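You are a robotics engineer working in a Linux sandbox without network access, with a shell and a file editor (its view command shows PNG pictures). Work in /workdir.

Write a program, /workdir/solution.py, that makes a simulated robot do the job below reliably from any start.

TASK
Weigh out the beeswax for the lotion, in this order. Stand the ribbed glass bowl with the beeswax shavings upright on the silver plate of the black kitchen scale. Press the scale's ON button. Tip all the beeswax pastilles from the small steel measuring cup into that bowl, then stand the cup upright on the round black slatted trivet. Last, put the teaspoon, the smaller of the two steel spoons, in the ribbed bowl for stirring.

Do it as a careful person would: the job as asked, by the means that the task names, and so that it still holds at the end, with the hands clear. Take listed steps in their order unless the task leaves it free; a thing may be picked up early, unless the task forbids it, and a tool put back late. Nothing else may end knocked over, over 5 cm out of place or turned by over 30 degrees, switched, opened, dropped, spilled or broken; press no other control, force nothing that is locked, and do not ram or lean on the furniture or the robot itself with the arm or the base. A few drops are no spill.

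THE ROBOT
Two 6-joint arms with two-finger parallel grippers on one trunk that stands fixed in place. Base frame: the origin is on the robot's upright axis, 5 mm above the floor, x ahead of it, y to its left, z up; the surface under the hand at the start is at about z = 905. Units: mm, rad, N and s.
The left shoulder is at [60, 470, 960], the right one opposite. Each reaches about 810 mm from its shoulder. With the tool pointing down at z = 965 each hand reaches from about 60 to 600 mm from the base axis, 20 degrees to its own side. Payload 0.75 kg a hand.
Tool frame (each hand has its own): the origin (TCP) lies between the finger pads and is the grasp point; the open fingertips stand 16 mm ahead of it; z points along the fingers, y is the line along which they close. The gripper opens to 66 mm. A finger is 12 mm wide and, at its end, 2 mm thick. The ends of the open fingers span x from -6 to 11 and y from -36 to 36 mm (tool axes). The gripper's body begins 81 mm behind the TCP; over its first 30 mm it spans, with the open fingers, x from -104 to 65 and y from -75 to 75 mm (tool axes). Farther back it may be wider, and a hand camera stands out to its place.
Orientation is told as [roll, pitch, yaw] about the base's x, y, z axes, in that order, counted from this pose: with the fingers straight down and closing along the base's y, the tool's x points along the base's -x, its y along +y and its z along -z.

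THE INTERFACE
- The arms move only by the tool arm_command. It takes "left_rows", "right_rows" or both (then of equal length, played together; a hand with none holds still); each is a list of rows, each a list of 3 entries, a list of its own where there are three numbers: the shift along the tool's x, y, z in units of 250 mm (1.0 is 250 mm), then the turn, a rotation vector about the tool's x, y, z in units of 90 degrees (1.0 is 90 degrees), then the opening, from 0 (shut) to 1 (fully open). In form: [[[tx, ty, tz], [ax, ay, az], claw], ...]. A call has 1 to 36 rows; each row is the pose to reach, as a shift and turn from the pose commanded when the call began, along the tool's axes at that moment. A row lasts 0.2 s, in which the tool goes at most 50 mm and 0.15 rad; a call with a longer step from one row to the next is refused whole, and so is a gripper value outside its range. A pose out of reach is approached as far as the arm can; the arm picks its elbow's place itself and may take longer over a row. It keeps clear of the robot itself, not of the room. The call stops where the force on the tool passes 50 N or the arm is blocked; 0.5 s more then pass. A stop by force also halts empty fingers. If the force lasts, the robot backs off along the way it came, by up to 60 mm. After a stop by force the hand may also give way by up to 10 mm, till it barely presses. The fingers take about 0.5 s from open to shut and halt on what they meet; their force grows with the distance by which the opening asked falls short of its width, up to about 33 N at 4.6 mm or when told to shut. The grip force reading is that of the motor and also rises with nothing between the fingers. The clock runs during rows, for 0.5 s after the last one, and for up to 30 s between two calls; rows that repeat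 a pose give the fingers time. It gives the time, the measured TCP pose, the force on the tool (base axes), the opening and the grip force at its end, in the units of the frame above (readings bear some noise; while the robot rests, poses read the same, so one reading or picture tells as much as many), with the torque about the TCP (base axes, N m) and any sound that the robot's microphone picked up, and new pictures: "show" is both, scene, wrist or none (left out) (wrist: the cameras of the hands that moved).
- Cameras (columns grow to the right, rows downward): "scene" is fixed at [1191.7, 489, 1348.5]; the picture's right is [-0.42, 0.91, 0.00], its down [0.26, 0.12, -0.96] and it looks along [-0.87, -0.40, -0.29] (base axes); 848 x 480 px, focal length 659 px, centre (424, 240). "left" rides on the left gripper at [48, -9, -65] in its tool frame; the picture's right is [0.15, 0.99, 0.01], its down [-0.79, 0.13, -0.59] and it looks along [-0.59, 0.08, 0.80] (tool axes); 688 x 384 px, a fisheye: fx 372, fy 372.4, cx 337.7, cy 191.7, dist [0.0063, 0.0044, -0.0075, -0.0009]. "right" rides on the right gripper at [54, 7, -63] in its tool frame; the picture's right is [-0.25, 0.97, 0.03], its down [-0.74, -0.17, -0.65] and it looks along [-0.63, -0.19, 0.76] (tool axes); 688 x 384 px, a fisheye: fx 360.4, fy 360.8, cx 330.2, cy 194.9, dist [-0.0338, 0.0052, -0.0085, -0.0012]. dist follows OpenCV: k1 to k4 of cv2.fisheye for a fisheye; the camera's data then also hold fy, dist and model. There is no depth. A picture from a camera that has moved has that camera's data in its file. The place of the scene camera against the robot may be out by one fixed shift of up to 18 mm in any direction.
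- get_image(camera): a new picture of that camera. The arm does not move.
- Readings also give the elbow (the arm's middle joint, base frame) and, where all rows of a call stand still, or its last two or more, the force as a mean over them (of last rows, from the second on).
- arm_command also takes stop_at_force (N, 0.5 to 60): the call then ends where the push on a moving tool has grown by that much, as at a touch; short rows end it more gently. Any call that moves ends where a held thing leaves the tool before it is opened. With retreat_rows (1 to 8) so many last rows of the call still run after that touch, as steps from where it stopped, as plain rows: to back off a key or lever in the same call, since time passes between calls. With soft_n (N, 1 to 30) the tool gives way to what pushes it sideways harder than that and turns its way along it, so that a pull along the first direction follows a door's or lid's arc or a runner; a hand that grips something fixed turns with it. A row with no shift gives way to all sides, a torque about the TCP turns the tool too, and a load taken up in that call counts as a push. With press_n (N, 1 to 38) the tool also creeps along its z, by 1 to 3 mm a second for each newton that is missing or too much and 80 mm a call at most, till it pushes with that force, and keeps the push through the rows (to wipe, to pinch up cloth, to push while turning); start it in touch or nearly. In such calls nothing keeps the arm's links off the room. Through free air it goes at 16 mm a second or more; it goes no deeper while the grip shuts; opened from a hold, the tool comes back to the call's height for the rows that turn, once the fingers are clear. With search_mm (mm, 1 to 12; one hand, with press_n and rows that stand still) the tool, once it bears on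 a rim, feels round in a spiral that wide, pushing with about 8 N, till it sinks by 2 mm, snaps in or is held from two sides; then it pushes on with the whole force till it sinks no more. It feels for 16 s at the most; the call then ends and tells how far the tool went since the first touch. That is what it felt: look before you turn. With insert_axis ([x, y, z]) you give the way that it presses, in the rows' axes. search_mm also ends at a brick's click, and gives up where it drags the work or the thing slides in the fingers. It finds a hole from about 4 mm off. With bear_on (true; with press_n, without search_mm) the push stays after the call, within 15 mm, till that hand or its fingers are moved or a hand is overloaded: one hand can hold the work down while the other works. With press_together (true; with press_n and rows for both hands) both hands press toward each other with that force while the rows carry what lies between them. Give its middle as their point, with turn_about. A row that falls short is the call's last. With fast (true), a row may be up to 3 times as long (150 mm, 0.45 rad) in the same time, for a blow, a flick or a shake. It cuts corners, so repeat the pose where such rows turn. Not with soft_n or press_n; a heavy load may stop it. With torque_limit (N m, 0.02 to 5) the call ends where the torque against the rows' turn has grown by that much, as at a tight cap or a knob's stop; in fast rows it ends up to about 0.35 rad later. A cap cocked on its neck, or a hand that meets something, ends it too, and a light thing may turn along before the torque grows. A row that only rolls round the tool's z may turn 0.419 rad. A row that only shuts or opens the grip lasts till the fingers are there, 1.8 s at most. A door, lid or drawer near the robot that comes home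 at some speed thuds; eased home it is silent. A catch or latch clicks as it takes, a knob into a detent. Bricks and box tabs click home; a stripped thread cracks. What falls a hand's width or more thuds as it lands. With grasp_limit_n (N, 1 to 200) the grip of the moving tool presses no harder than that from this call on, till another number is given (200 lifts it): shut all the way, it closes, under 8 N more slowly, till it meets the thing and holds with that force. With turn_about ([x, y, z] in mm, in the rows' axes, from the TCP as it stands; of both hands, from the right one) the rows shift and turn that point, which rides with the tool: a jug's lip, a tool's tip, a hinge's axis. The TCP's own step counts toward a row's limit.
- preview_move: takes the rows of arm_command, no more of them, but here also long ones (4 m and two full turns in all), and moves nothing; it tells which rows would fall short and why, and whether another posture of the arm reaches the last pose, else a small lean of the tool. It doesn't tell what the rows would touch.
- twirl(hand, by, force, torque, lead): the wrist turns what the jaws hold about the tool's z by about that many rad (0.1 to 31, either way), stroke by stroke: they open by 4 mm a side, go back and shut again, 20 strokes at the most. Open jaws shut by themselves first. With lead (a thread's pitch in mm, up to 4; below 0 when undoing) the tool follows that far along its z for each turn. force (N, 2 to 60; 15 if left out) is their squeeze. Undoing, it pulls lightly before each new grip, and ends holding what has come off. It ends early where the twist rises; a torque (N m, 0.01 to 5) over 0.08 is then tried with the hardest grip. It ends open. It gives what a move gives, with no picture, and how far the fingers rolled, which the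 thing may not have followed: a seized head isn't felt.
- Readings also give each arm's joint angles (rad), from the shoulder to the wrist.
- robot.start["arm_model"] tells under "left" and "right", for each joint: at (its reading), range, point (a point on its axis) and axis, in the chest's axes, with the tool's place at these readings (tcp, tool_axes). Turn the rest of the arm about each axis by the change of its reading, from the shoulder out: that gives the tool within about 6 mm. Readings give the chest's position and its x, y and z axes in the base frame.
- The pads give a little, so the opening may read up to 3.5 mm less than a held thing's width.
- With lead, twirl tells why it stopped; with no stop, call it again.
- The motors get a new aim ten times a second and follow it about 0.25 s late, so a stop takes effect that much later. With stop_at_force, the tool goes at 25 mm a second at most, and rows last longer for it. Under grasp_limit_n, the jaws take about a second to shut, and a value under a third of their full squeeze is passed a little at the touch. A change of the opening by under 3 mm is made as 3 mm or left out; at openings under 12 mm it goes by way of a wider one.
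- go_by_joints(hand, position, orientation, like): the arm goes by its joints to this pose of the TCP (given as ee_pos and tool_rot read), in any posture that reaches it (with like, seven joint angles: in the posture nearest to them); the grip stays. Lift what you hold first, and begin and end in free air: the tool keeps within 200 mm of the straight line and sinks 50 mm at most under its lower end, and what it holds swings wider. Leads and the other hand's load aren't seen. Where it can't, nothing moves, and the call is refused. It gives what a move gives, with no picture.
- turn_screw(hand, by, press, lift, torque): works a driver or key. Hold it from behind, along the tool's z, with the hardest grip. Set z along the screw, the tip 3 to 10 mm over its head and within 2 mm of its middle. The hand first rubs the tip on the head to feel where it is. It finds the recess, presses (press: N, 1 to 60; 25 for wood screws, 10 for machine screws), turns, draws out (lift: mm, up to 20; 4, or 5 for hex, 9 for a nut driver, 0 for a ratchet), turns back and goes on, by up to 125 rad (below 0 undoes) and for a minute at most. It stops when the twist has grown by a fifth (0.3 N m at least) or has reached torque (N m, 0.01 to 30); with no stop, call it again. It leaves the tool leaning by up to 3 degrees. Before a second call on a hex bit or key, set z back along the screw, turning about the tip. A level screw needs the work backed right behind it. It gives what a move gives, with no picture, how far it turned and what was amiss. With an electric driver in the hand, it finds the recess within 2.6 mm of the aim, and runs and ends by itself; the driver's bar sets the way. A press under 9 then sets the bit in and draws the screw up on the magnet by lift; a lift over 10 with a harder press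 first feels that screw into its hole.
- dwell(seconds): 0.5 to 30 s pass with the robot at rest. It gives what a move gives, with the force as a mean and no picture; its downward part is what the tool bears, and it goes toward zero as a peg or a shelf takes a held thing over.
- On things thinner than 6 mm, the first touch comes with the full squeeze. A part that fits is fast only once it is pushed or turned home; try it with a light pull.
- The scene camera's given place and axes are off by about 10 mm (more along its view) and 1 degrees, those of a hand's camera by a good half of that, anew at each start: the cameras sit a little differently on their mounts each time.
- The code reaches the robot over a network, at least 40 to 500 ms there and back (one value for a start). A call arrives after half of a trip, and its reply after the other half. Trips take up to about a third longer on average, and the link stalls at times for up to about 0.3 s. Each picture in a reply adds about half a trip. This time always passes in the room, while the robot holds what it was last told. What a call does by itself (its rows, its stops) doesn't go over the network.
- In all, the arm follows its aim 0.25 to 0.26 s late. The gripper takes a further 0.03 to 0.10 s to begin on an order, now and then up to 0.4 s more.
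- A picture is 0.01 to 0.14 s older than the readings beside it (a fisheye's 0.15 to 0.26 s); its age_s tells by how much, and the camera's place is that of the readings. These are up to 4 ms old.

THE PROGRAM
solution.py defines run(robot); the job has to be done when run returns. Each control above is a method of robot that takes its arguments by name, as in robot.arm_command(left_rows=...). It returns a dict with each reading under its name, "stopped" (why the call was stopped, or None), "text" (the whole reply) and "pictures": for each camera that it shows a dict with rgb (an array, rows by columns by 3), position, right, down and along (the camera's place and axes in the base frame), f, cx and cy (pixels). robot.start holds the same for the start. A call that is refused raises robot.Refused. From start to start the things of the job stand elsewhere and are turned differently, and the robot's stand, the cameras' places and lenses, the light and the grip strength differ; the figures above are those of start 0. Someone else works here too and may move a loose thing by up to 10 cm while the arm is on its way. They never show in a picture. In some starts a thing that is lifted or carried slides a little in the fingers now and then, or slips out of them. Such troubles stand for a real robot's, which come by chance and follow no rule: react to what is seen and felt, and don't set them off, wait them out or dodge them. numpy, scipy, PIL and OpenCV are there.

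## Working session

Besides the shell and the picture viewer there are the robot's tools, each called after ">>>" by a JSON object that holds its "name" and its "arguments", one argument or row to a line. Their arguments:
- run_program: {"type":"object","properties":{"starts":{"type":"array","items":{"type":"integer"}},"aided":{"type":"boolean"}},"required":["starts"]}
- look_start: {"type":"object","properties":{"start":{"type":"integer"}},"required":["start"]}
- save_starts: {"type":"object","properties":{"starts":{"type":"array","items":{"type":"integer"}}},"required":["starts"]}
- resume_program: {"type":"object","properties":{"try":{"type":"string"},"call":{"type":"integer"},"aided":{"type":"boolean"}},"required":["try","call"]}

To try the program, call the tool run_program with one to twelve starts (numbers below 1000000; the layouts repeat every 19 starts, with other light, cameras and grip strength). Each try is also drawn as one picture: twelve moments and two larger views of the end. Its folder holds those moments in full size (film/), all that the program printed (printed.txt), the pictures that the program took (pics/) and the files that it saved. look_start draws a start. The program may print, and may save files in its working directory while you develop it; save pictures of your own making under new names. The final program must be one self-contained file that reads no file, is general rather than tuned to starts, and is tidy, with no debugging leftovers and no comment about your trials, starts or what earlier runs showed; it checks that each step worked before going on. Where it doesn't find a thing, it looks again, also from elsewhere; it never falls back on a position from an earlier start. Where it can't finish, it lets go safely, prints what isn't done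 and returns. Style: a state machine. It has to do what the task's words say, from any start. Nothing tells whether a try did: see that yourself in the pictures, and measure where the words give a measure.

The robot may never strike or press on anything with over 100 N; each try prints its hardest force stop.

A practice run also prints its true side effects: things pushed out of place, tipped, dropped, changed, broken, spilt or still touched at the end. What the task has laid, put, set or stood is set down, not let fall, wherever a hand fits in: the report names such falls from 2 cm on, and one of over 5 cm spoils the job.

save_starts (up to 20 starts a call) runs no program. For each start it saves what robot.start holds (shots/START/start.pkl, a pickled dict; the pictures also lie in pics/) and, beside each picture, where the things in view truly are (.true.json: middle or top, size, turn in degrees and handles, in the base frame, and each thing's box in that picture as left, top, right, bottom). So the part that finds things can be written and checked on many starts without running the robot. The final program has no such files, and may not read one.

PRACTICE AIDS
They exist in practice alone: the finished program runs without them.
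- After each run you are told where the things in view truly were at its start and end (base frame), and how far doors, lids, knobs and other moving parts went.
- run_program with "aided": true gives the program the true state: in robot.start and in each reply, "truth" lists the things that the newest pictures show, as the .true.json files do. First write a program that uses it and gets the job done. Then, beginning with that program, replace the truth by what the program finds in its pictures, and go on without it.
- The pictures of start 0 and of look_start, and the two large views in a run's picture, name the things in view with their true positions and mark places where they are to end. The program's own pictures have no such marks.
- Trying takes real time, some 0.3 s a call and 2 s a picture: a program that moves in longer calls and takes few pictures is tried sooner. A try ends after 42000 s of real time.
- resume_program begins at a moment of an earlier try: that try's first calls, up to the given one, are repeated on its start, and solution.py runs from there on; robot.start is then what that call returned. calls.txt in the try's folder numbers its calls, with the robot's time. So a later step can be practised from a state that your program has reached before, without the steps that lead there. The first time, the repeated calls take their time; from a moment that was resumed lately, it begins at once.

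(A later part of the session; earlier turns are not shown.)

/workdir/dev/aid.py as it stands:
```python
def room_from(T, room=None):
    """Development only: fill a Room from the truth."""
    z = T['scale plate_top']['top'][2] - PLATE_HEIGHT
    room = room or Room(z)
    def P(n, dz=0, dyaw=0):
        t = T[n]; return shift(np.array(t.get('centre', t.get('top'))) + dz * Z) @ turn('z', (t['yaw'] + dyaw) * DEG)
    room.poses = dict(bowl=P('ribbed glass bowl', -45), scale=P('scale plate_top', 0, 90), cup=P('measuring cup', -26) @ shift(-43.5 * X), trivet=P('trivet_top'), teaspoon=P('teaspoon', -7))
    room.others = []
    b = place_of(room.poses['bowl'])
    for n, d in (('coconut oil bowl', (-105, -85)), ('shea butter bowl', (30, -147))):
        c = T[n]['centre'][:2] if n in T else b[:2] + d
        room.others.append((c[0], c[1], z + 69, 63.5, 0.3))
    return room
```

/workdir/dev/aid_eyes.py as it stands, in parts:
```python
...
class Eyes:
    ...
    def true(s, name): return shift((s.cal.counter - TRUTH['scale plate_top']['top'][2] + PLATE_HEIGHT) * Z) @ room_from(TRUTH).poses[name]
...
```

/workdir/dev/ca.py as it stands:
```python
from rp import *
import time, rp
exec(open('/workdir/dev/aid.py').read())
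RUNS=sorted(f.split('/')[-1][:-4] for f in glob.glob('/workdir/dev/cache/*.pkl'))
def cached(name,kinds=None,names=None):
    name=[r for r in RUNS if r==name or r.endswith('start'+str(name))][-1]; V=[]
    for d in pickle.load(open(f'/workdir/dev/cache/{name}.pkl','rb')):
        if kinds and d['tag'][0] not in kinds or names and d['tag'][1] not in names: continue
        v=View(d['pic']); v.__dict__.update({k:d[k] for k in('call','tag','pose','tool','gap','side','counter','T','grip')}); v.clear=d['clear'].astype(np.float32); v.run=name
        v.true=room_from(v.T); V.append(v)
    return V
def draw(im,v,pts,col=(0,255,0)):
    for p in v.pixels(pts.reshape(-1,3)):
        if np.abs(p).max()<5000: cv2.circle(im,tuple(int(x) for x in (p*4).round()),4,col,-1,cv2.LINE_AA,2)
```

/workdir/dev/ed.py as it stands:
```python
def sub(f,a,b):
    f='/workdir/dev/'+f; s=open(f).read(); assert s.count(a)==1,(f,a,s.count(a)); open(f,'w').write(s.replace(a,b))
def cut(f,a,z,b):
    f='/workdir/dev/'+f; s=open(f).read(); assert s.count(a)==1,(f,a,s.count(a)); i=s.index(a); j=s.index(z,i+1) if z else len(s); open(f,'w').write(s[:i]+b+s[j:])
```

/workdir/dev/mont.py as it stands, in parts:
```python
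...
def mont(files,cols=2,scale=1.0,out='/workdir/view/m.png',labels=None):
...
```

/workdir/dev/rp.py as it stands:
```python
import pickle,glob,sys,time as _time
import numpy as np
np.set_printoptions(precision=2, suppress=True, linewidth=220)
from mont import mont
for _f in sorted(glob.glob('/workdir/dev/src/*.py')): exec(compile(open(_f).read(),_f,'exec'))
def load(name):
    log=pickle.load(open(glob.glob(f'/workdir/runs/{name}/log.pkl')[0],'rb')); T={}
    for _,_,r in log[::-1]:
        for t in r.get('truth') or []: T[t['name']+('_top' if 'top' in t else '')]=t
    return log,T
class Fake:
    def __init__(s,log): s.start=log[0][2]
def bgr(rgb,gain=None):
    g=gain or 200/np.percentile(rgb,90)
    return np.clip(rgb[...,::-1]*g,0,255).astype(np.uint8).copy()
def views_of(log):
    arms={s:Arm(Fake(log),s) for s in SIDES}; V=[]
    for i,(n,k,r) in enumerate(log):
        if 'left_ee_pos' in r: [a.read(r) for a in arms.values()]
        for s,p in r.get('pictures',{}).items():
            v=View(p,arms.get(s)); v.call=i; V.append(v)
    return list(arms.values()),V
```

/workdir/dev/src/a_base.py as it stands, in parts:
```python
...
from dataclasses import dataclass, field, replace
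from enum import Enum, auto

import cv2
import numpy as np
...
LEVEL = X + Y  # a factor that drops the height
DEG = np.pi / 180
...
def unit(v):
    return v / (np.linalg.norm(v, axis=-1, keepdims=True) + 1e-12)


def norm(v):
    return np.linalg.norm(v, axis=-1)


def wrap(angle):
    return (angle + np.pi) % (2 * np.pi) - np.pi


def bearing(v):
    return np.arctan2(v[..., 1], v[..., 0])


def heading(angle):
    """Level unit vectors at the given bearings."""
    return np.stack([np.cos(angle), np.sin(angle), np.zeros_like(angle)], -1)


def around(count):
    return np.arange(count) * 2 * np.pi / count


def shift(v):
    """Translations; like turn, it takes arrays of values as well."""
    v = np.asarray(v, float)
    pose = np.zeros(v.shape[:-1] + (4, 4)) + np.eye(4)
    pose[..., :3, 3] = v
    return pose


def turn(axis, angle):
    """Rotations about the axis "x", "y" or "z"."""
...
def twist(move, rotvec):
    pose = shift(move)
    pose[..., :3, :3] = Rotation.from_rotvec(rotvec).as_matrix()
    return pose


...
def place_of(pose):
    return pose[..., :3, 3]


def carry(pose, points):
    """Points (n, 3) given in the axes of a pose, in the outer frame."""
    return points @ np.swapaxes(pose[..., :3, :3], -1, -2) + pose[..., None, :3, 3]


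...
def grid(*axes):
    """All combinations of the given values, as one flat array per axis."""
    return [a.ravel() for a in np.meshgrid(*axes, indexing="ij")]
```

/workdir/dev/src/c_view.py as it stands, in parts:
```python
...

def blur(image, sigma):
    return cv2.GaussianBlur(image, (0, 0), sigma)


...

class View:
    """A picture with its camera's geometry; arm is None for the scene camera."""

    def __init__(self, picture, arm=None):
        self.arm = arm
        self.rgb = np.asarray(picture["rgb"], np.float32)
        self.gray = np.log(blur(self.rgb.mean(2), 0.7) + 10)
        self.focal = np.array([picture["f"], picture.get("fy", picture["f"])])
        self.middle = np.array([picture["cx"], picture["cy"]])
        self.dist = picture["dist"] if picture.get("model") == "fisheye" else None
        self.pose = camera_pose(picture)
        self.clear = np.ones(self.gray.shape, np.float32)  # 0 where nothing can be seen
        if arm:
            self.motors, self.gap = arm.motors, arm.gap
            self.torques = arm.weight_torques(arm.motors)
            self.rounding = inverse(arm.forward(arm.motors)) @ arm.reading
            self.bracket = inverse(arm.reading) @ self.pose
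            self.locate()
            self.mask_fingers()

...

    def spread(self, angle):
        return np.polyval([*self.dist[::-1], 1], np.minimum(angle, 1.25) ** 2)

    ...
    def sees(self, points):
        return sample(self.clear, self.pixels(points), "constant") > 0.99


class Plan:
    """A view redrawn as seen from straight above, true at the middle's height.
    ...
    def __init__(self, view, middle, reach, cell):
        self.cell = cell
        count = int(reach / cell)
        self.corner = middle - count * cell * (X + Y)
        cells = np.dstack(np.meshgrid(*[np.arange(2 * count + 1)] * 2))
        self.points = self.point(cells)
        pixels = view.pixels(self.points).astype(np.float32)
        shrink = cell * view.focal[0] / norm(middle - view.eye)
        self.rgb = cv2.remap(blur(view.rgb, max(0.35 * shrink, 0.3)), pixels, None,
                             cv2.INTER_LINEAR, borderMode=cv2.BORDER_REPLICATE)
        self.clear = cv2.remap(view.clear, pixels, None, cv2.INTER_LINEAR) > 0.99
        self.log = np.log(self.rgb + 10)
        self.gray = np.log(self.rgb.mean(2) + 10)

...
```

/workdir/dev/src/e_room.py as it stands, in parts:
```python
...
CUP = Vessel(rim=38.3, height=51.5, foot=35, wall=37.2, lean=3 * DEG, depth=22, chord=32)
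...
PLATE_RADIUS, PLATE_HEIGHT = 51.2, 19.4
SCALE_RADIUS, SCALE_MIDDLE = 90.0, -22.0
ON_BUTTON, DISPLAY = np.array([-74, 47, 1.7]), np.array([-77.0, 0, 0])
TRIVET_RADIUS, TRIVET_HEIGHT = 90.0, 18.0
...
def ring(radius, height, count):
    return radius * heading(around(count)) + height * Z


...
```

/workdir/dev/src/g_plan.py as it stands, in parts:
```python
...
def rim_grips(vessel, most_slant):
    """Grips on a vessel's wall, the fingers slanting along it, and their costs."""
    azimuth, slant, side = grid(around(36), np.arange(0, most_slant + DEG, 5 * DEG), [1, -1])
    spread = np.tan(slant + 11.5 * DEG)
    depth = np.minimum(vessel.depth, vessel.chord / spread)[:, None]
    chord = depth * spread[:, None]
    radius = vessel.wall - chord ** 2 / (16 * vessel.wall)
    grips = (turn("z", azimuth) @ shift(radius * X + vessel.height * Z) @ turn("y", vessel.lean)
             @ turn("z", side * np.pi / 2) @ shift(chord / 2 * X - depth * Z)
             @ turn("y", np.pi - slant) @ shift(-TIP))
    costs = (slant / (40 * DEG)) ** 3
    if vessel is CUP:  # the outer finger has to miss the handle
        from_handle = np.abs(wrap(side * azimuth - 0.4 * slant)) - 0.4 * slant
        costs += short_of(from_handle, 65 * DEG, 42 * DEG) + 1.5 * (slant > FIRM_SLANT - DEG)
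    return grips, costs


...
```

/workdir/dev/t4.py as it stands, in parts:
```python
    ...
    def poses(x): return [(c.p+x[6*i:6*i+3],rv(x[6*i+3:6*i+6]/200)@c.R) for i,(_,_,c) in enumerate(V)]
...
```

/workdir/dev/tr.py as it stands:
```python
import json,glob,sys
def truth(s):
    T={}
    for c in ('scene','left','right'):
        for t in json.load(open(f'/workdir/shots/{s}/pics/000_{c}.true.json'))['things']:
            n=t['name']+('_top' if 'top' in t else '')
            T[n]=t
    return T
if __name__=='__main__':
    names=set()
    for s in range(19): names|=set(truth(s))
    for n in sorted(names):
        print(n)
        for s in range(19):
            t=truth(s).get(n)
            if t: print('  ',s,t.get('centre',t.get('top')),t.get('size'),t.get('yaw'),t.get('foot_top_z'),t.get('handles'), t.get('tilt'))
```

View /workdir/view/m.png

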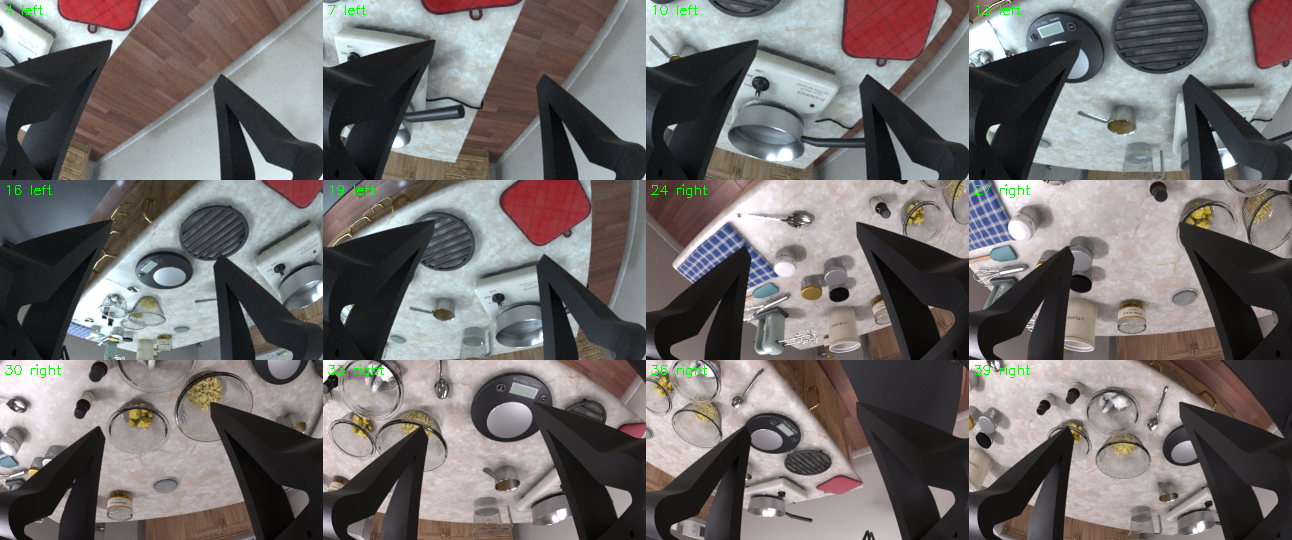

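```bash
cd /workdir/dev; python - <<'E'
from ca import *
from tr import truth
R=[room_from(truth(s)) for s in range(19)]
for n in R[0].poses:
    P=np.array([place_of(r.poses[n]) for r in R]); print(n,P.min(0)[:2],P.max(0)[:2],np.sort(P[:,1]).round())
ims=[]
for s in (19,21,24):
    V=cached(s,['locate','confirm','held'],['teaspoon'])
    for v in V[:3]:
        im=bgr(v.rgb); draw(im,v,carry(v.true.poses['teaspoon'],np.array([[-70,0,5],[0,0,5],[70,0,5.]]))); ims.append(im)
mont(ims,3,.7)
E
```

```text
bowl [ 427. -677.] [620. 224.] [-677. -411. -376. -332. -273. -215. -173. -173. -168. -118. -104. -103.  -59.  -56.  -53.  -45.  -34.   -1.  224.]
scale [ 366. -264.] [479. 374.] [-264. -245. -152.  -93.  -21.  -14.    4.   24.   38.   42.   79.  104.  121.  134.  312.  319.  349.  370.  374.]
cup [ 586.57 -451.81] [721.4  518.04] [-452. -318. -210. -140. -119.   52.   69.   72.   77.   88.   93.   96.  119.  125.  134.  166.  241.  283.  518.]
trivet [ 332. -474.] [442. 616.] [-474. -201.  -11.   71.   83.  106.  138.  143.  161.  177.  238.  241.  243.  246.  320.  353.  373.  387.  616.]
teaspoon [ 281. -630.] [405. 194.] [-630. -407. -356. -311. -265. -239. -189. -134. -131.  -95.  -67.  -65.  -32.  -29.  -27.  -27.  -19.   21.  194.]
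```

View /workdir/view/m.png

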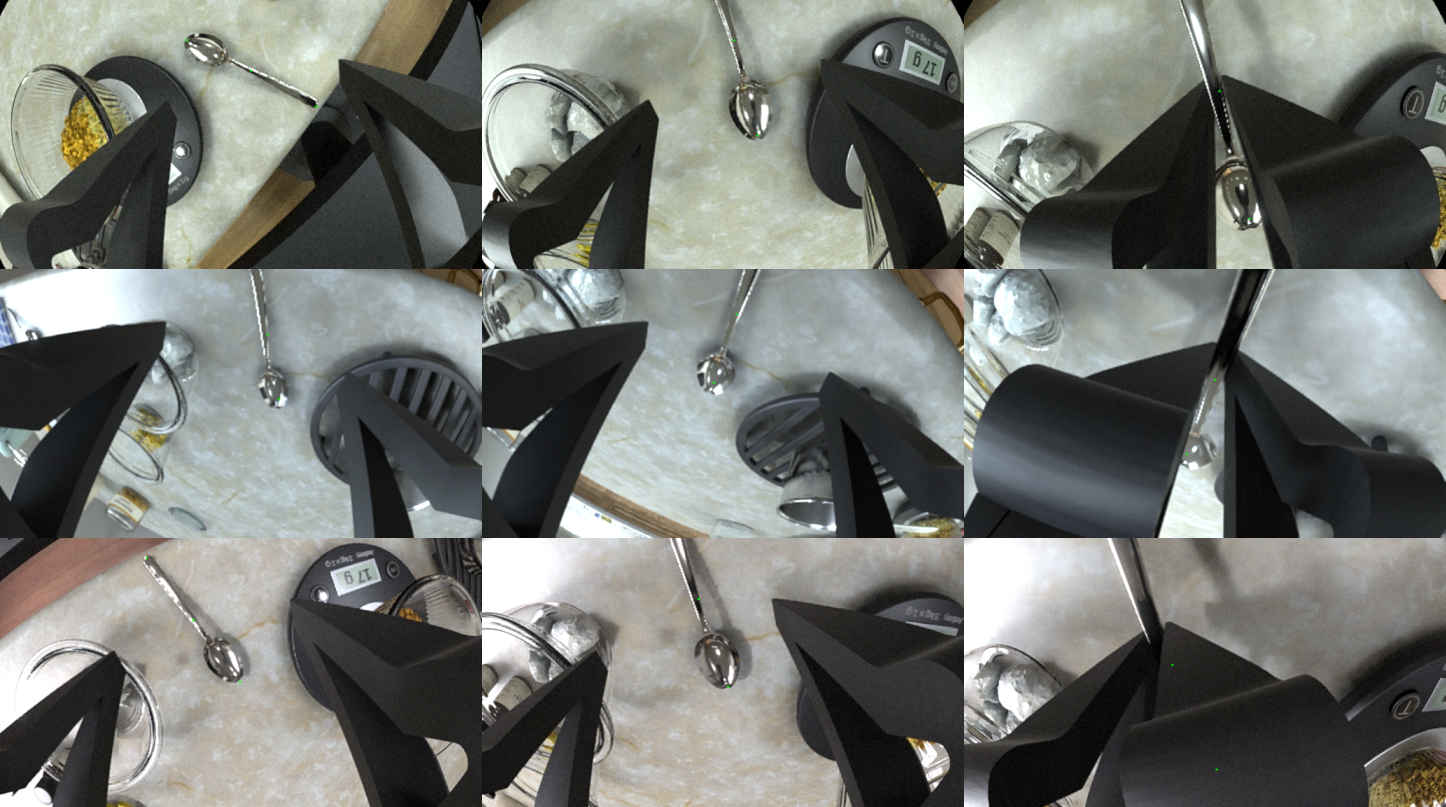

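```bash
cd /workdir/dev; python - <<'E'
from ca import *
ims=[];lab=[]
for s in (19,20,22,24,26,28,27,31):
    V=cached(s,['held'],['bowl','cup'])
    for v in ([v for v in V if v.tag[1]=='bowl'][-1],[v for v in V if v.tag[1]=='cup'][-1]):
        ims.append(bgr(v.rgb)); lab.append(f'{s} {v.call}')
mont(ims,4,.55,labels=lab)
E
for s in 19 21 22 23 24 25 26 28; do grep -a -A1 "confirm \(bowl\|cup\)" ../runs/015_start$s/log.txt >/dev/null;  awk '/confirm (bowl|cup)/{w=1} /held/{if(w==1){l=$2" "$4" gap "$6" sl "$8" tilt "$12; w=2}} /in hand/{if(w==2){print l,$0; w=0}}' ../runs/015_start$s/log.txt; done | sort -k2,2 -k6,6n
```

```text
right bowl gap 3.6 sl 14.0 tilt 7,    in hand [ 1.   4.5 -2.9] 6.0
right bowl gap 4.4 sl 23.0 tilt 8,    in hand [ 5.2  4.2 -5.3] 2.0
right bowl gap 4.6 sl 32.0 tilt 5,    in hand [ 0.5 11.  -5.6] 11.0
left bowl gap 5.2 sl 37.0 tilt 3,    in hand [ 8.6 -4.4  3.3] 10.0
left bowl gap 5.6 sl 37.0 tilt 5,    in hand [ 8.4 -2.1 -3.9] 6.0
left bowl gap 5.7 sl 41.0 tilt 6,    in hand [ 7.7  2.7 -4.1] 8.0
right bowl gap 5.4 sl 41.0 tilt 3,    in hand [9.4 3.4 1.5] 8.0
left bowl gap 5.6 sl 55.0 tilt 3,    in hand [-0.2 -3.3 -0.7] -3.0
left cup gap 4.4 sl 30.0 tilt 1,    in hand [14.  -0.4 -2.1] 11.0
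left cup gap 5.3 sl 30.0 tilt 1,    in hand [-0.5 -0.1  3. ] 2.0
left cup gap 4.8 sl 34.0 tilt 2,    in hand [ 7.4 -8.2 -3.7] 7.0
right cup gap 3.4 sl 34.0 tilt 19,    in hand [  7.4  21.5 -13.2] -19.0
left cup gap 2.9 sl 35.0 tilt 10,    in hand [ 30.1 -17.3  -0.2] 29.0
left cup gap 3.8 sl 35.0 tilt 3,    in hand [19.   9.9  2.4] 17.0
left cup gap 4.4 sl 35.0 tilt 3,    in hand [-5.5 -5.   2.1] -0.0
left cup gap 5.0 sl 35.0 tilt 5,    in hand [ 8.9 -7.1 -2.6] -8.0
right cup gap 3.0 sl 49.0 tilt 20,    in hand [27.8  5.  -5.9] 21.0
left cup gap 4.2 sl 50.0 tilt 12,    in hand [ 14.3 -13.4  -8.2] 14.0
left cup gap 6.7 sl 50.0 tilt 3,    in hand [11.2 -2.5  3.2] 8.0
left cup gap 5.6 sl 54.0 tilt 5,    in hand [12.2 -8.3 -4.5] -12.0
left cup gap 6.1 sl 54.0 tilt 11,    in hand [ 1.2 -6.  -3.1] -5.0
left cup gap 3.3 sl 59.0 tilt 14,    in hand [ 29.2 -15.    2.7] 17.0
left cup gap 5.3 sl 59.0 tilt 5,    in hand [ 5.1 -0.8 -7.4] 1.0
```

View /workdir/view/m.png

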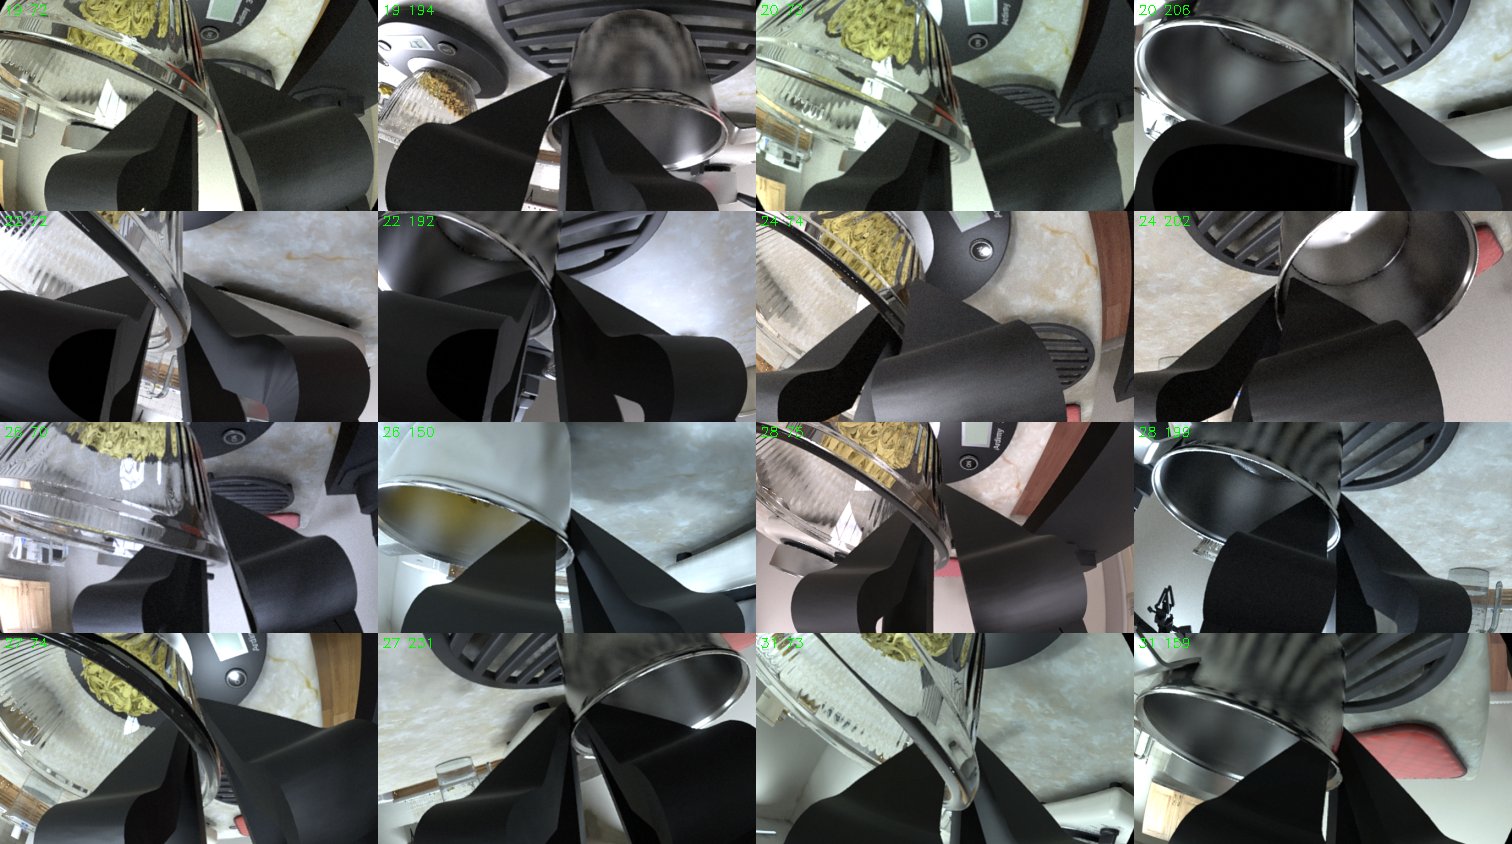

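```bash
cd /workdir/dev; python - <<'E'
from ed import *
sub('src/g_plan.py','shift(chord / 2 * X - depth * Z)','shift(0.28 * chord * X - depth * Z)')
sub('src/g_plan.py','radius = vessel.wall - chord ** 2 / (16 * vessel.wall)','radius = vessel.wall - chord ** 2 / (20 * vessel.wall)')
sub('src/a_base.py','from enum import Enum, auto\n','from enum import Enum, auto\nfrom functools import cached_property\n')
sub('src/c_view.py','''class View:''','''def edge_field(gray):
    """Edges as complex numbers: twice their direction, of a length that levels off at 1."""
    along = (cv2.Sobel(gray, -1, 0, 1) - 1j * cv2.Sobel(gray, -1, 1, 0)) / 8
    field = along ** 2 / (np.abs(along) ** 2 + 0.035 ** 2)
    return np.dstack([field.real, field.imag])


class View:''')
sub('src/c_view.py','''    def spread(self, angle):''','''    @cached_property
    def tones(self):
        """How dark and how yellow each pixel is, from 0 to 1, against the light counter."""
        log, clear = np.log(blur(self.rgb, 1.2) + 10), self.clear > 0
        low, high = np.percentile(self.gray[clear], [45, 80])
        log -= np.median(log[clear & (self.gray >= low) & (self.gray <= high)], 0)
        return np.clip(np.dstack([-log.mean(2) / 0.6 - 0.3, (log[..., :2].min(2) - log[..., 2]) / 0.3 - 0.3]), 0, 1)

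    def cues(self, sigma):
        """Edges, tones and clearness as one image, blurred."""
        if sigma not in self.blurred:
            layers = np.dstack([edge_field(self.gray), self.tones, self.clear])
            self.blurred[sigma] = blur(layers * self.clear[..., None], sigma)
        return self.blurred[sigma]

    def spread(self, angle):''')
sub('src/c_view.py','''        if arm:
            self.motors''','''        self.blurred = {}
        if arm:
            self.motors''')
sub('src/c_view.py','''        count = int(reach / cell)
        self.corner = middle - count * cell * (X + Y)
        cells = np.dstack(np.meshgrid(*[np.arange(2 * count + 1)] * 2))
        self.points = self.point(cells)
        pixels = view''','''        counts = (np.ones(2) * reach / cell).astype(int)
        self.corner = middle - np.r_[counts * cell, 0]
        self.points = self.point(np.dstack(np.meshgrid(*map(np.arange, 2 * counts + 1))))
        self.pixels = pixels = view''')
E
cat > src/f_find.py <<'E'
# ------------------------------------------------------------------- finding
# A thing's look is a list of marks. Each mark is an array with one row per
# point: its place (3), the direction of the edge there (3), and how much it
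# counts that the point is on such an edge, is dark and is yellow (3).

def edge_mark(points, tangents, weight):
    return np.c_[points, unit(tangents), np.tile([weight / len(points), 0, 0], (len(points), 1))]


def oval(middle, radii, weight, count=48):
    stretch = np.r_[np.ones(2) * radii, 0]
    angles = around(count)
    return edge_mark(middle + stretch * heading(angles), stretch * heading(angles + np.pi / 2), weight)


def sides(stations, weight, count=12):
    """Both edges of a strip along x; a station is x, half the width and the height."""
    x = np.linspace(stations[0][0], stations[-1][0], count)
    points = np.stack([np.interp(x, np.transpose(stations)[0], part) for part in np.transpose(stations)], 1)
    points = np.array([points, points * [1, -1, 1]])
    return edge_mark(np.vstack(points), np.vstack(np.gradient(points, axis=1)), weight)


def patch(points, dark=0.0, yellow=0.0):
    return np.c_[points, np.tile(np.r_[X, 0, dark, yellow] / len(points), (len(points), 1))]


def spoon_look(size):
    return [oval(size * np.array([48, 0, 7]), size * np.array([22, 14]), 1.0, 24),
            sides(size * np.array([(-68, 4, 4), (-20, 3, 10), (10, 2.5, 12), (24, 2.5, 8)]), 1.0, 16)]


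LOOKS = {
    "bowl": [oval(87.5 * Z, 69.5, 2.0, 72), patch(ring(16, 25, 8), yellow=0.5),
             edge_mark(ring(58, 50, 36), ring(0.4, 1, 36), 0.5)],
    "plain bowl": [oval(67 * Z, 61.5, 1.0, 72)],
    "cup": [oval(CUP.height * Z, CUP.rim, 1.5), sides([(45, 9.5, 51), (118, 10.5, 51)], 1.0)],
    "scale": [oval(0 * Z, PLATE_RADIUS, 1.0), oval(SCALE_MIDDLE * X - 3 * Z, SCALE_RADIUS, 1.0),
              oval(ON_BUTTON, 10, 0.2, 12), oval(ON_BUTTON * [1, -1, 1], 10, 0.2, 12),
              edge_mark(DISPLAY + np.transpose(grid([-12, 12], np.arange(-24, 25, 6), [0])), np.tile(Y, (18, 1)), 0.5),
              patch(ring(82, -3, 24) + SCALE_MIDDLE * X, dark=0.5)],
    "trivet": [oval(0 * Z, TRIVET_RADIUS - 1, 1.0), oval(0 * Z, 80, 0.5),
               edge_mark(np.vstack([ring(30, 0, 12), ring(58, 0, 24)]), np.tile(X, (36, 1)), 1.0),
               patch(np.vstack([ring(40, 0, 12), ring(80, 0, 24)]), dark=1.0)],
    "teaspoon": spoon_look(1.0),
    "big spoon": spoon_look(1.35)}


def search(views, name, middle, reach, count):
    """The likeliest poses of a standing thing, from plans of the views laid over each other."""
    cell, layers = 2.5, []
    for mark in LOOKS[name]:
        total, seen = 0, 0.3
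        for view in views:
            plan = Plan(view, middle + mark[:, 2].mean() * Z, reach, cell)
            trust = (plan.clear * (300 / np.maximum(norm(plan.points - view.eye), 300)) ** 3)[..., None]
            tones = cv2.remap(view.tones, plan.pixels, None, cv2.INTER_LINEAR)
            total, seen = total + trust * np.dstack([edge_field(plan.gray), tones]), seen + trust
        layers.append(blur((total / seen).astype(np.float32), 0.8))
    margin, (rows, columns) = 56, plan.gray.shape
    layers = [np.pad(np.moveaxis(layer, 2, 0), ((0, 0), (margin,) * 2, (margin,) * 2)) for layer in layers]
    yaws = around(1 if "bowl" in name else 72)
    scores = np.zeros((len(yaws), rows, columns), np.float32)
    for score, yaw in zip(scores, yaws):
        for mark, layer in zip(LOOKS[name], layers):
            cells = np.rint(carry(turn("z", yaw), mark[:, :3]) / cell).astype(int) + margin
            twice = 2 * (bearing(mark[:, 3:6]) + yaw)
            factors = np.c_[mark[:, 6] * np.cos(twice), mark[:, 6] * np.sin(twice), mark[:, 7:]]
            for point, cue in zip(*np.nonzero(factors)):
                column, row, _ = cells[point]
                score += float(factors[point, cue]) * layer[cue, row:row + rows, column:column + columns]
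    best, poses = scores.max(0), []
    for _ in range(count):
        row, column = np.unravel_index(best.argmax(), best.shape)
        place = plan.point([column, row]) * LEVEL + middle * Z
        poses.append(shift(place) @ turn("z", yaws[scores[:, row, column].argmax()]))
        cv2.circle(best, (int(column), int(row)), 6, -1, -1)
    return poses


def likeness(views, name, poses, sigma=1.2):
    """How well the views agree with a thing at each of these poses, at most 1."""
    look = np.vstack(LOOKS[name])
    weights = np.abs(look[:, 6:]).sum(1)
    points, ahead = carry(poses, look[:, :3]), carry(poses, look[:, :3] + 0.5 * look[:, 3:6])
    total, seen = 0, 0.15 * weights.sum()
    for view in views:
        pixels = view.pixels(points)
        twice = 2 * bearing(view.pixels(ahead) - pixels)
        cues = cv2.remap(view.cues(sigma), pixels.astype(np.float32), None, cv2.INTER_LINEAR)
        edges = cues[..., 0] * np.cos(twice) + cues[..., 1] * np.sin(twice)
        trust = min(1, 300 / norm(points[0, 0] - view.eye)) ** 3
        total = total + trust * (edges @ look[:, 6] + cues[..., 2] @ look[:, 7] + cues[..., 3] @ look[:, 8])
        seen = seen + trust * cues[..., 4] @ weights
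    return total / seen


def refine(views, name, pose, spread, pivot=np.zeros(3)):
    """The pose nearby that agrees best with the views, and its likeness.

    The spread tells how far the pose may be off: in shifts and in turns about
    the pivot, all in the thing's axes.
    """
    def moved(steps):
        steps = steps * spread
        return pose @ twist(pivot + steps[:, :3], steps[:, 3:]) @ shift(-pivot)

    random = np.random.default_rng(0)
    best = np.zeros((1, 6))
    for sigma, size in zip([5, 5, 2.5, 2.5, 2.5, 1.2, 1.2, 1.2, 1.2], 1.2 * 0.62 ** np.arange(9)):
        steps = np.vstack([best, best[np.arange(200) % len(best)] + size * random.normal(size=(200, 6))])
        steps *= spread > 0
        scores = likeness(views, name, moved(steps), sigma) - 0.006 * (steps ** 2).sum(1)
        best = steps[np.argsort(-scores)[:10]]
    return moved(best[:1])[0], likeness(views, name, moved(best[:1]))[0]


STANDING = np.array([5, 5, 2, 0, 0, 0.07])  # spread of a pose that search gives


E
cat > p1.py <<'E'
from ca import *
BASE=dict(bowl=0,cup=0,teaspoon=0,scale=PLATE_HEIGHT,trivet=TRIVET_HEIGHT)
def err(p,t): return np.r_[place_of(p-t),wrap(bearing(p[:3,0])-bearing(t[:3,0]))/DEG].round(1)
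if __name__=='__main__':
    name=sys.argv[1]; ims=[];lab=[]
    for run in RUNS:
        for v in cached(run,['locate'],[name])[:1]:
            t=v.true.poses[name]; t0=time.time()
            C=[refine([v],name,p,STANDING) for p in search([v],name,place_of(t)*LEVEL+(v.counter+BASE[name])*Z,190,3)]
            C.sort(key=lambda c:-c[1]); print(run,v.call,err(C[0][0],t),[(round(float(c[1]),2),int(norm(place_of(c[0]-t)))) for c in C],'%.1fs'%(time.time()-t0))
            im=bgr(v.rgb); draw(im,v,carry(C[0][0],np.vstack(LOOKS[name])[:,:3])); c=v.pixels(carry(C[0][0],np.vstack(LOOKS[name])[:,:3])).mean(0).astype(int); r=int(sys.argv[2])
            ims.append(cv2.getRectSubPix(im,(2*r,2*r),(float(c[0]),float(c[1])))); lab.append(run[-2:])
    mont(ims,4,170/r,labels=lab)
E
python p1.py cup 110
```

```text
014_start20 126 [-5.2 -4.7 -4.2  1. ] [(0.44, 8), (0.3, 142), (0.11, 114)] 0.3s
014_start27 123 [-2.3 -5.6  1.  -0.9] [(0.47, 6), (0.46, 5), (0.13, 36)] 0.2s
014_start31 122 [-7.1  0.8 -0.8  1.9] [(0.37, 7), (0.36, 7), (0.35, 8)] 0.2s
015_start19 121 [-1.9 -0.7 -0.6 -1.9] [(0.49, 2), (0.49, 1), (0.45, 4)] 0.2s
015_start21 144 [ 6.2  0.2 -0.6 -1.2] [(0.4, 6), (0.38, 8), (0.15, 18)] 0.2s
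015_start22 119 [-4.   0.5 -4.1  1.3] [(0.44, 5), (0.43, 5), (0.41, 6)] 0.2s
015_start23 124 [-0.1  3.1  0.7 -0.8] [(0.4, 3), (0.4, 3), (0.21, 16)] 0.2s
015_start24 124 [-2.7 -3.8  1.6  0.4] [(0.42, 4), (0.41, 6), (0.09, 28)] 0.2s
015_start25 118 [-4.8 -1.3  1.5 -1.8] [(0.41, 5), (0.41, 4), (0.37, 3)] 0.2s
015_start26 123 [-5.1 -0.9 -3.3  1. ] [(0.42, 6), (0.41, 5), (0.38, 7)] 0.2s
015_start28 124 [-8.8 -1.4 -0.6 -0.5] [(0.44, 8), (0.41, 8), (0.17, 124)] 0.2s
```

View /workdir/view/m.png

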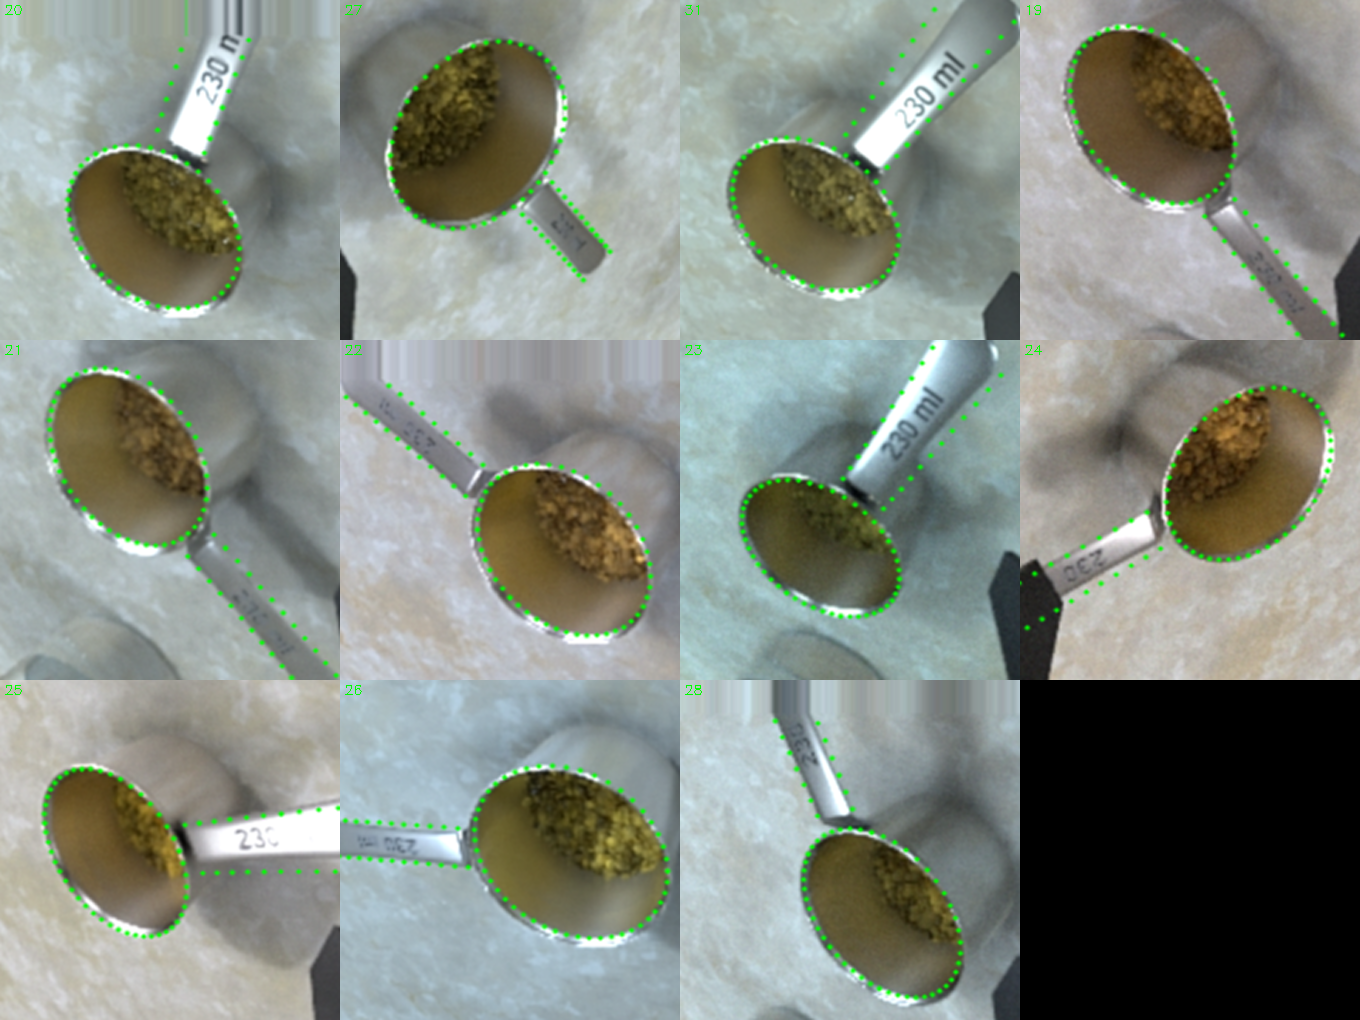

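```bash
cd /workdir/dev; cat > p2.py <<'E'
from p1 import *
name=sys.argv[1]
M=dict(
cup=([38.3,7,51,8,51,10,51],lambda p:[oval(CUP.height*Z,p[0],1.5),sides([(46,p[1],p[2]),(80,p[3],p[4]),(116,p[5],p[6])],1.0)]),
teaspoon=([48,22,14,7,4,4,3.5,7,3,10,2.5,12,2.5,8],lambda p:[oval(np.array([p[0],0,p[3]]),np.array(p[1:3]),1.0,24),sides([(-66,p[4],p[5]),(-42,p[6],p[7]),(-20,p[8],p[9]),(8,p[10],p[11]),(22,p[12],p[13])],1.0,24)]),
bowl=([69.5,87.5,58,.4],lambda p:[oval(p[1]*Z,p[0],2.0,72),patch(ring(16,25,8),yellow=0.5),edge_mark(ring(p[2],50,36),ring(p[3],1,36),0.5)]),
trivet=([89,80,0],lambda p:[oval(0*Z,p[0],1.0),oval(p[2]*Z,p[1],.5)]+LOOKS['trivet'][2:]),
scale=([51.2,-22,-3,90,-74,47,10,-77,12,0],lambda p:[oval(0*Z,p[0],1.0),oval(p[1]*X+p[2]*Z,p[3],1.0),oval(np.array([p[4],p[5],1.7]),p[6],.2,12),oval(np.array([p[4],-p[5],1.7]),p[6],.2,12),edge_mark(p[7]*X+p[9]*Z+np.transpose(grid([-p[8],p[8]],np.arange(-24,25,6),[0])),np.tile(Y,(18,1)),0.5)]+LOOKS['scale'][5:]))
p,f=M[name]; p=np.array(p,float); LOOKS[name]=f(p); G=[]
for run in RUNS:
    V=cached(run,['locate','confirm'],[name])
    if not V: continue
    t=V[0].true.poses[name]; V=[v for v in V if norm(place_of(v.true.poses[name]-t))<1.5][:2]
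    V+=sorted([v for v in cached(run,['survey']) if v.sees(carry(t,np.vstack(LOOKS[name])[:,:3])).mean()>.6],key=lambda v:norm(v.eye-place_of(t)))[:1]
    for v in V: v.cues(5),v.cues(2.5),v.cues(1.2)
    P=search(V[:1],name,place_of(t)*LEVEL+(V[0].counter+BASE[name])*Z,140,1)[0]
    for v in V: v.rgb=v.gray=v.tones=None; G.append([[v],P,P])
for it,step in enumerate((1,1,.5,.5,.25)):
    for g in G: g[2]=refine(g[0],name,g[1],STANDING*[1,1,.5,1,1,1])[0]
    def sc(q): LOOKS[name]=f(q); return np.mean([likeness(g[0],name,g[2][None])[0] for g in G])
    b=sc(p)
    for i in list(range(len(p)))*2:
        for s in (step,-step):
            q=p.copy(); q[i]+=s*(.1 if name=='bowl' and i==3 else 1); c=sc(q)
            if c>b: b,p=c,q
    sc(p)
print(name,round(b,3),p)
E
for n in cup teaspoon bowl trivet scale; do python p2.py $n; done
```

```text
cup 0.438 [38.55  7.75 51.    7.75 51.   10.   50.25]
teaspoon 0.366 [48.   22.25 14.5   7.    3.25  6.25  2.75  6.75  1.75  9.25  0.75  9.25  0.    5.  ]
bowl 0.521 [69.75 87.75 62.    0.35]
trivet 0.572 [89.25 81.5   0.5 ]
scale 0.587 [ 50.95 -21.75  -4.    89.5  -73.    47.     8.   -78.5   12.     0.25]
```

```bash
cd /workdir/dev; python - <<'E'
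from ed import *
f='src/f_find.py'
sub(f,'np.array([22, 14])','np.array([22.2, 14.5])')
sub(f,'[(-68, 4, 4), (-20, 3, 10), (10, 2.5, 12), (24, 2.5, 8)]','[(-66, 3.3, 6), (-20, 1.8, 9), (8, 1, 9.5), (22, 1, 6)]')
sub(f,'oval(87.5 * Z, 69.5,','oval(87.7 * Z, 69.7,'); sub(f,'ring(58, 50, 36), ring(0.4, 1, 36)','ring(60, 50, 36), ring(0.35, 1, 36)')
sub(f,'[(45, 9.5, 51), (118, 10.5, 51)]','[(46, 7.6, 51), (80, 7.8, 51), (116, 10, 50.5)]')
sub(f,'- 3 * Z, SCALE_RADIUS, 1.0','- 4 * Z, SCALE_RADIUS - 0.5, 1.0'); sub(f,'oval(ON_BUTTON, 10,','oval(ON_BUTTON, 8.5,'); sub(f,'[1, -1, 1], 10,','[1, -1, 1], 8.5,'); sub(f,'oval(0 * Z, 80, 0.5)','oval(0 * Z, 81.5, 0.5)')
sub('src/e_room.py','np.array([-74, 47, 1.7]), np.array([-77.0, 0, 0])','np.array([-73.5, 47, 1.7]), np.array([-78.0, 0, 0])')
sub('src/c_view.py','0.035 ** 2','SOFT ** 2'); sub('src/c_view.py','def blur(','SOFT = 0.02\n\n\ndef blur(')
E
cat > p3.py <<'E'
from p1 import *
rp.SOFT=float(sys.argv[1])
for run in RUNS:
    V=cached(run,['survey']); out=[]; t0=time.time()
    for name in sys.argv[2:]:
        t=V[0].true.poses[name]
        C=[refine([v for v in V if v.sees(carry(p,np.vstack(LOOKS[name])[:,:3])).mean()>.3],name,p,STANDING) for p in search(V,name,np.array([510,0,V[0].counter+BASE[name]]),(340,850),6)]
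        d=np.array([norm(place_of(c[0]-t)) for c in C]); s=np.array([c[1] for c in C])
        out.append('%s %.2f/%.2f%s e%2.0f'%(name[:4],np.max(s*(d<25)),np.max(s*(d>=25)),' ' if d[0]<25 else '*',d[s.argmax()]))
    print(run[-2:],' | '.join(out),'%.0fs'%(time.time()-t0))
E
(python p3.py .035 bowl cup scale trivet teaspoon > /tmp/a.txt & python p3.py .015 bowl cup scale trivet teaspoon > /tmp/b.txt; wait); cat /tmp/a.txt /tmp/b.txt
```

```text
20 bowl 0.52/0.25  e 3 | cup 0.43/0.39* e 7 | scal 0.71/0.42  e 6 | triv 0.63/0.41  e 5 | teas 0.00/0.38* e500 15s
27 bowl 0.54/0.30  e 8 | cup 0.54/0.32  e 7 | scal 0.71/0.41  e 6 | triv 0.63/0.00  e 3 | teas 0.00/0.43* e132 15s
31 bowl 0.50/0.29  e 5 | cup 0.44/0.35  e 5 | scal 0.70/0.39  e 5 | triv 0.62/0.37  e 4 | teas 0.00/0.43* e760 14s
19 bowl 0.43/0.26  e 8 | cup 0.00/0.34* e650 | scal 0.49/0.37  e20 | triv 0.58/0.00  e15 | teas 0.00/0.41* e322 15s
21 bowl 0.46/0.28  e 8 | cup 0.39/0.35* e11 | scal 0.75/0.41  e 8 | triv 0.57/0.41  e 7 | teas 0.00/0.41* e548 15s
22 bowl 0.47/0.24  e 6 | cup 0.00/0.42* e376 | scal 0.58/0.40  e 3 | triv 0.60/0.42  e 3 | teas 0.00/0.43* e145 14s
23 bowl 0.39/0.29  e 8 | cup 0.35/0.35* e664 | scal 0.77/0.42  e 2 | triv 0.62/0.43  e 2 | teas 0.00/0.43* e173 15s
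24 bowl 0.60/0.21  e 5 | cup 0.44/0.34  e 6 | scal 0.72/0.42  e 4 | triv 0.58/0.41  e 2 | teas 0.00/0.44* e416 15s
25 bowl 0.54/0.33  e 6 | cup 0.41/0.39* e 4 | scal 0.71/0.42  e 4 | triv 0.60/0.00  e 4 | teas 0.00/0.49* e163 15s
26 bowl 0.51/0.29  e 2 | cup 0.45/0.37* e 3 | scal 0.69/0.41  e 4 | triv 0.64/0.00  e 4 | teas 0.00/0.49* e353 15s
28 bowl 0.56/0.32  e 7 | cup 0.49/0.34  e 6 | scal 0.70/0.43  e 7 | triv 0.60/0.00  e 9 | teas 0.43/0.45* e518 16s
20 bowl 0.58/0.00  e 4 | cup 0.48/0.41  e 6 | scal 0.75/0.46  e 6 | triv 0.69/0.44  e 5 | teas 0.00/0.50* e500 15s
27 bowl 0.59/0.32  e 8 | cup 0.58/0.37  e 7 | scal 0.75/0.44  e 6 | triv 0.69/0.00  e 3 | teas 0.00/0.52* e524 15s
31 bowl 0.55/0.32  e 5 | cup 0.49/0.38  e 5 | scal 0.74/0.45  e 5 | triv 0.69/0.40  e 4 | teas 0.00/0.50* e760 14s
19 bowl 0.46/0.29  e 8 | cup 0.00/0.37* e382 | scal 0.52/0.41  e20 | triv 0.63/0.00  e14 | teas 0.00/0.48* e495 15s
21 bowl 0.52/0.31  e 8 | cup 0.44/0.40* e11 | scal 0.79/0.44  e 8 | triv 0.65/0.44  e 7 | teas 0.00/0.52* e549 15s
22 bowl 0.52/0.27  e 6 | cup 0.00/0.48* e377 | scal 0.61/0.45  e 3 | triv 0.65/0.47  e 3 | teas 0.00/0.50* e145 15s
23 bowl 0.44/0.33  e 9 | cup 0.39/0.39* e 3 | scal 0.80/0.45  e 2 | triv 0.66/0.00  e 2 | teas 0.00/0.51* e173 16s
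24 bowl 0.64/0.29  e 4 | cup 0.48/0.35  e 6 | scal 0.75/0.45  e 4 | triv 0.62/0.43  e 2 | teas 0.00/0.47* e518 16s
25 bowl 0.60/0.36  e 6 | cup 0.46/0.41* e 4 | scal 0.75/0.45  e 4 | triv 0.66/0.00  e 3 | teas 0.00/0.56* e163 16s
26 bowl 0.57/0.32  e 2 | cup 0.50/0.45* e 3 | scal 0.73/0.46  e 4 | triv 0.70/0.00  e 4 | teas 0.00/0.48* e499 15s
28 bowl 0.61/0.34  e 7 | cup 0.53/0.39  e 6 | scal 0.73/0.45  e 7 | triv 0.65/0.00  e 8 | teas 0.00/0.53* e517 16s
```

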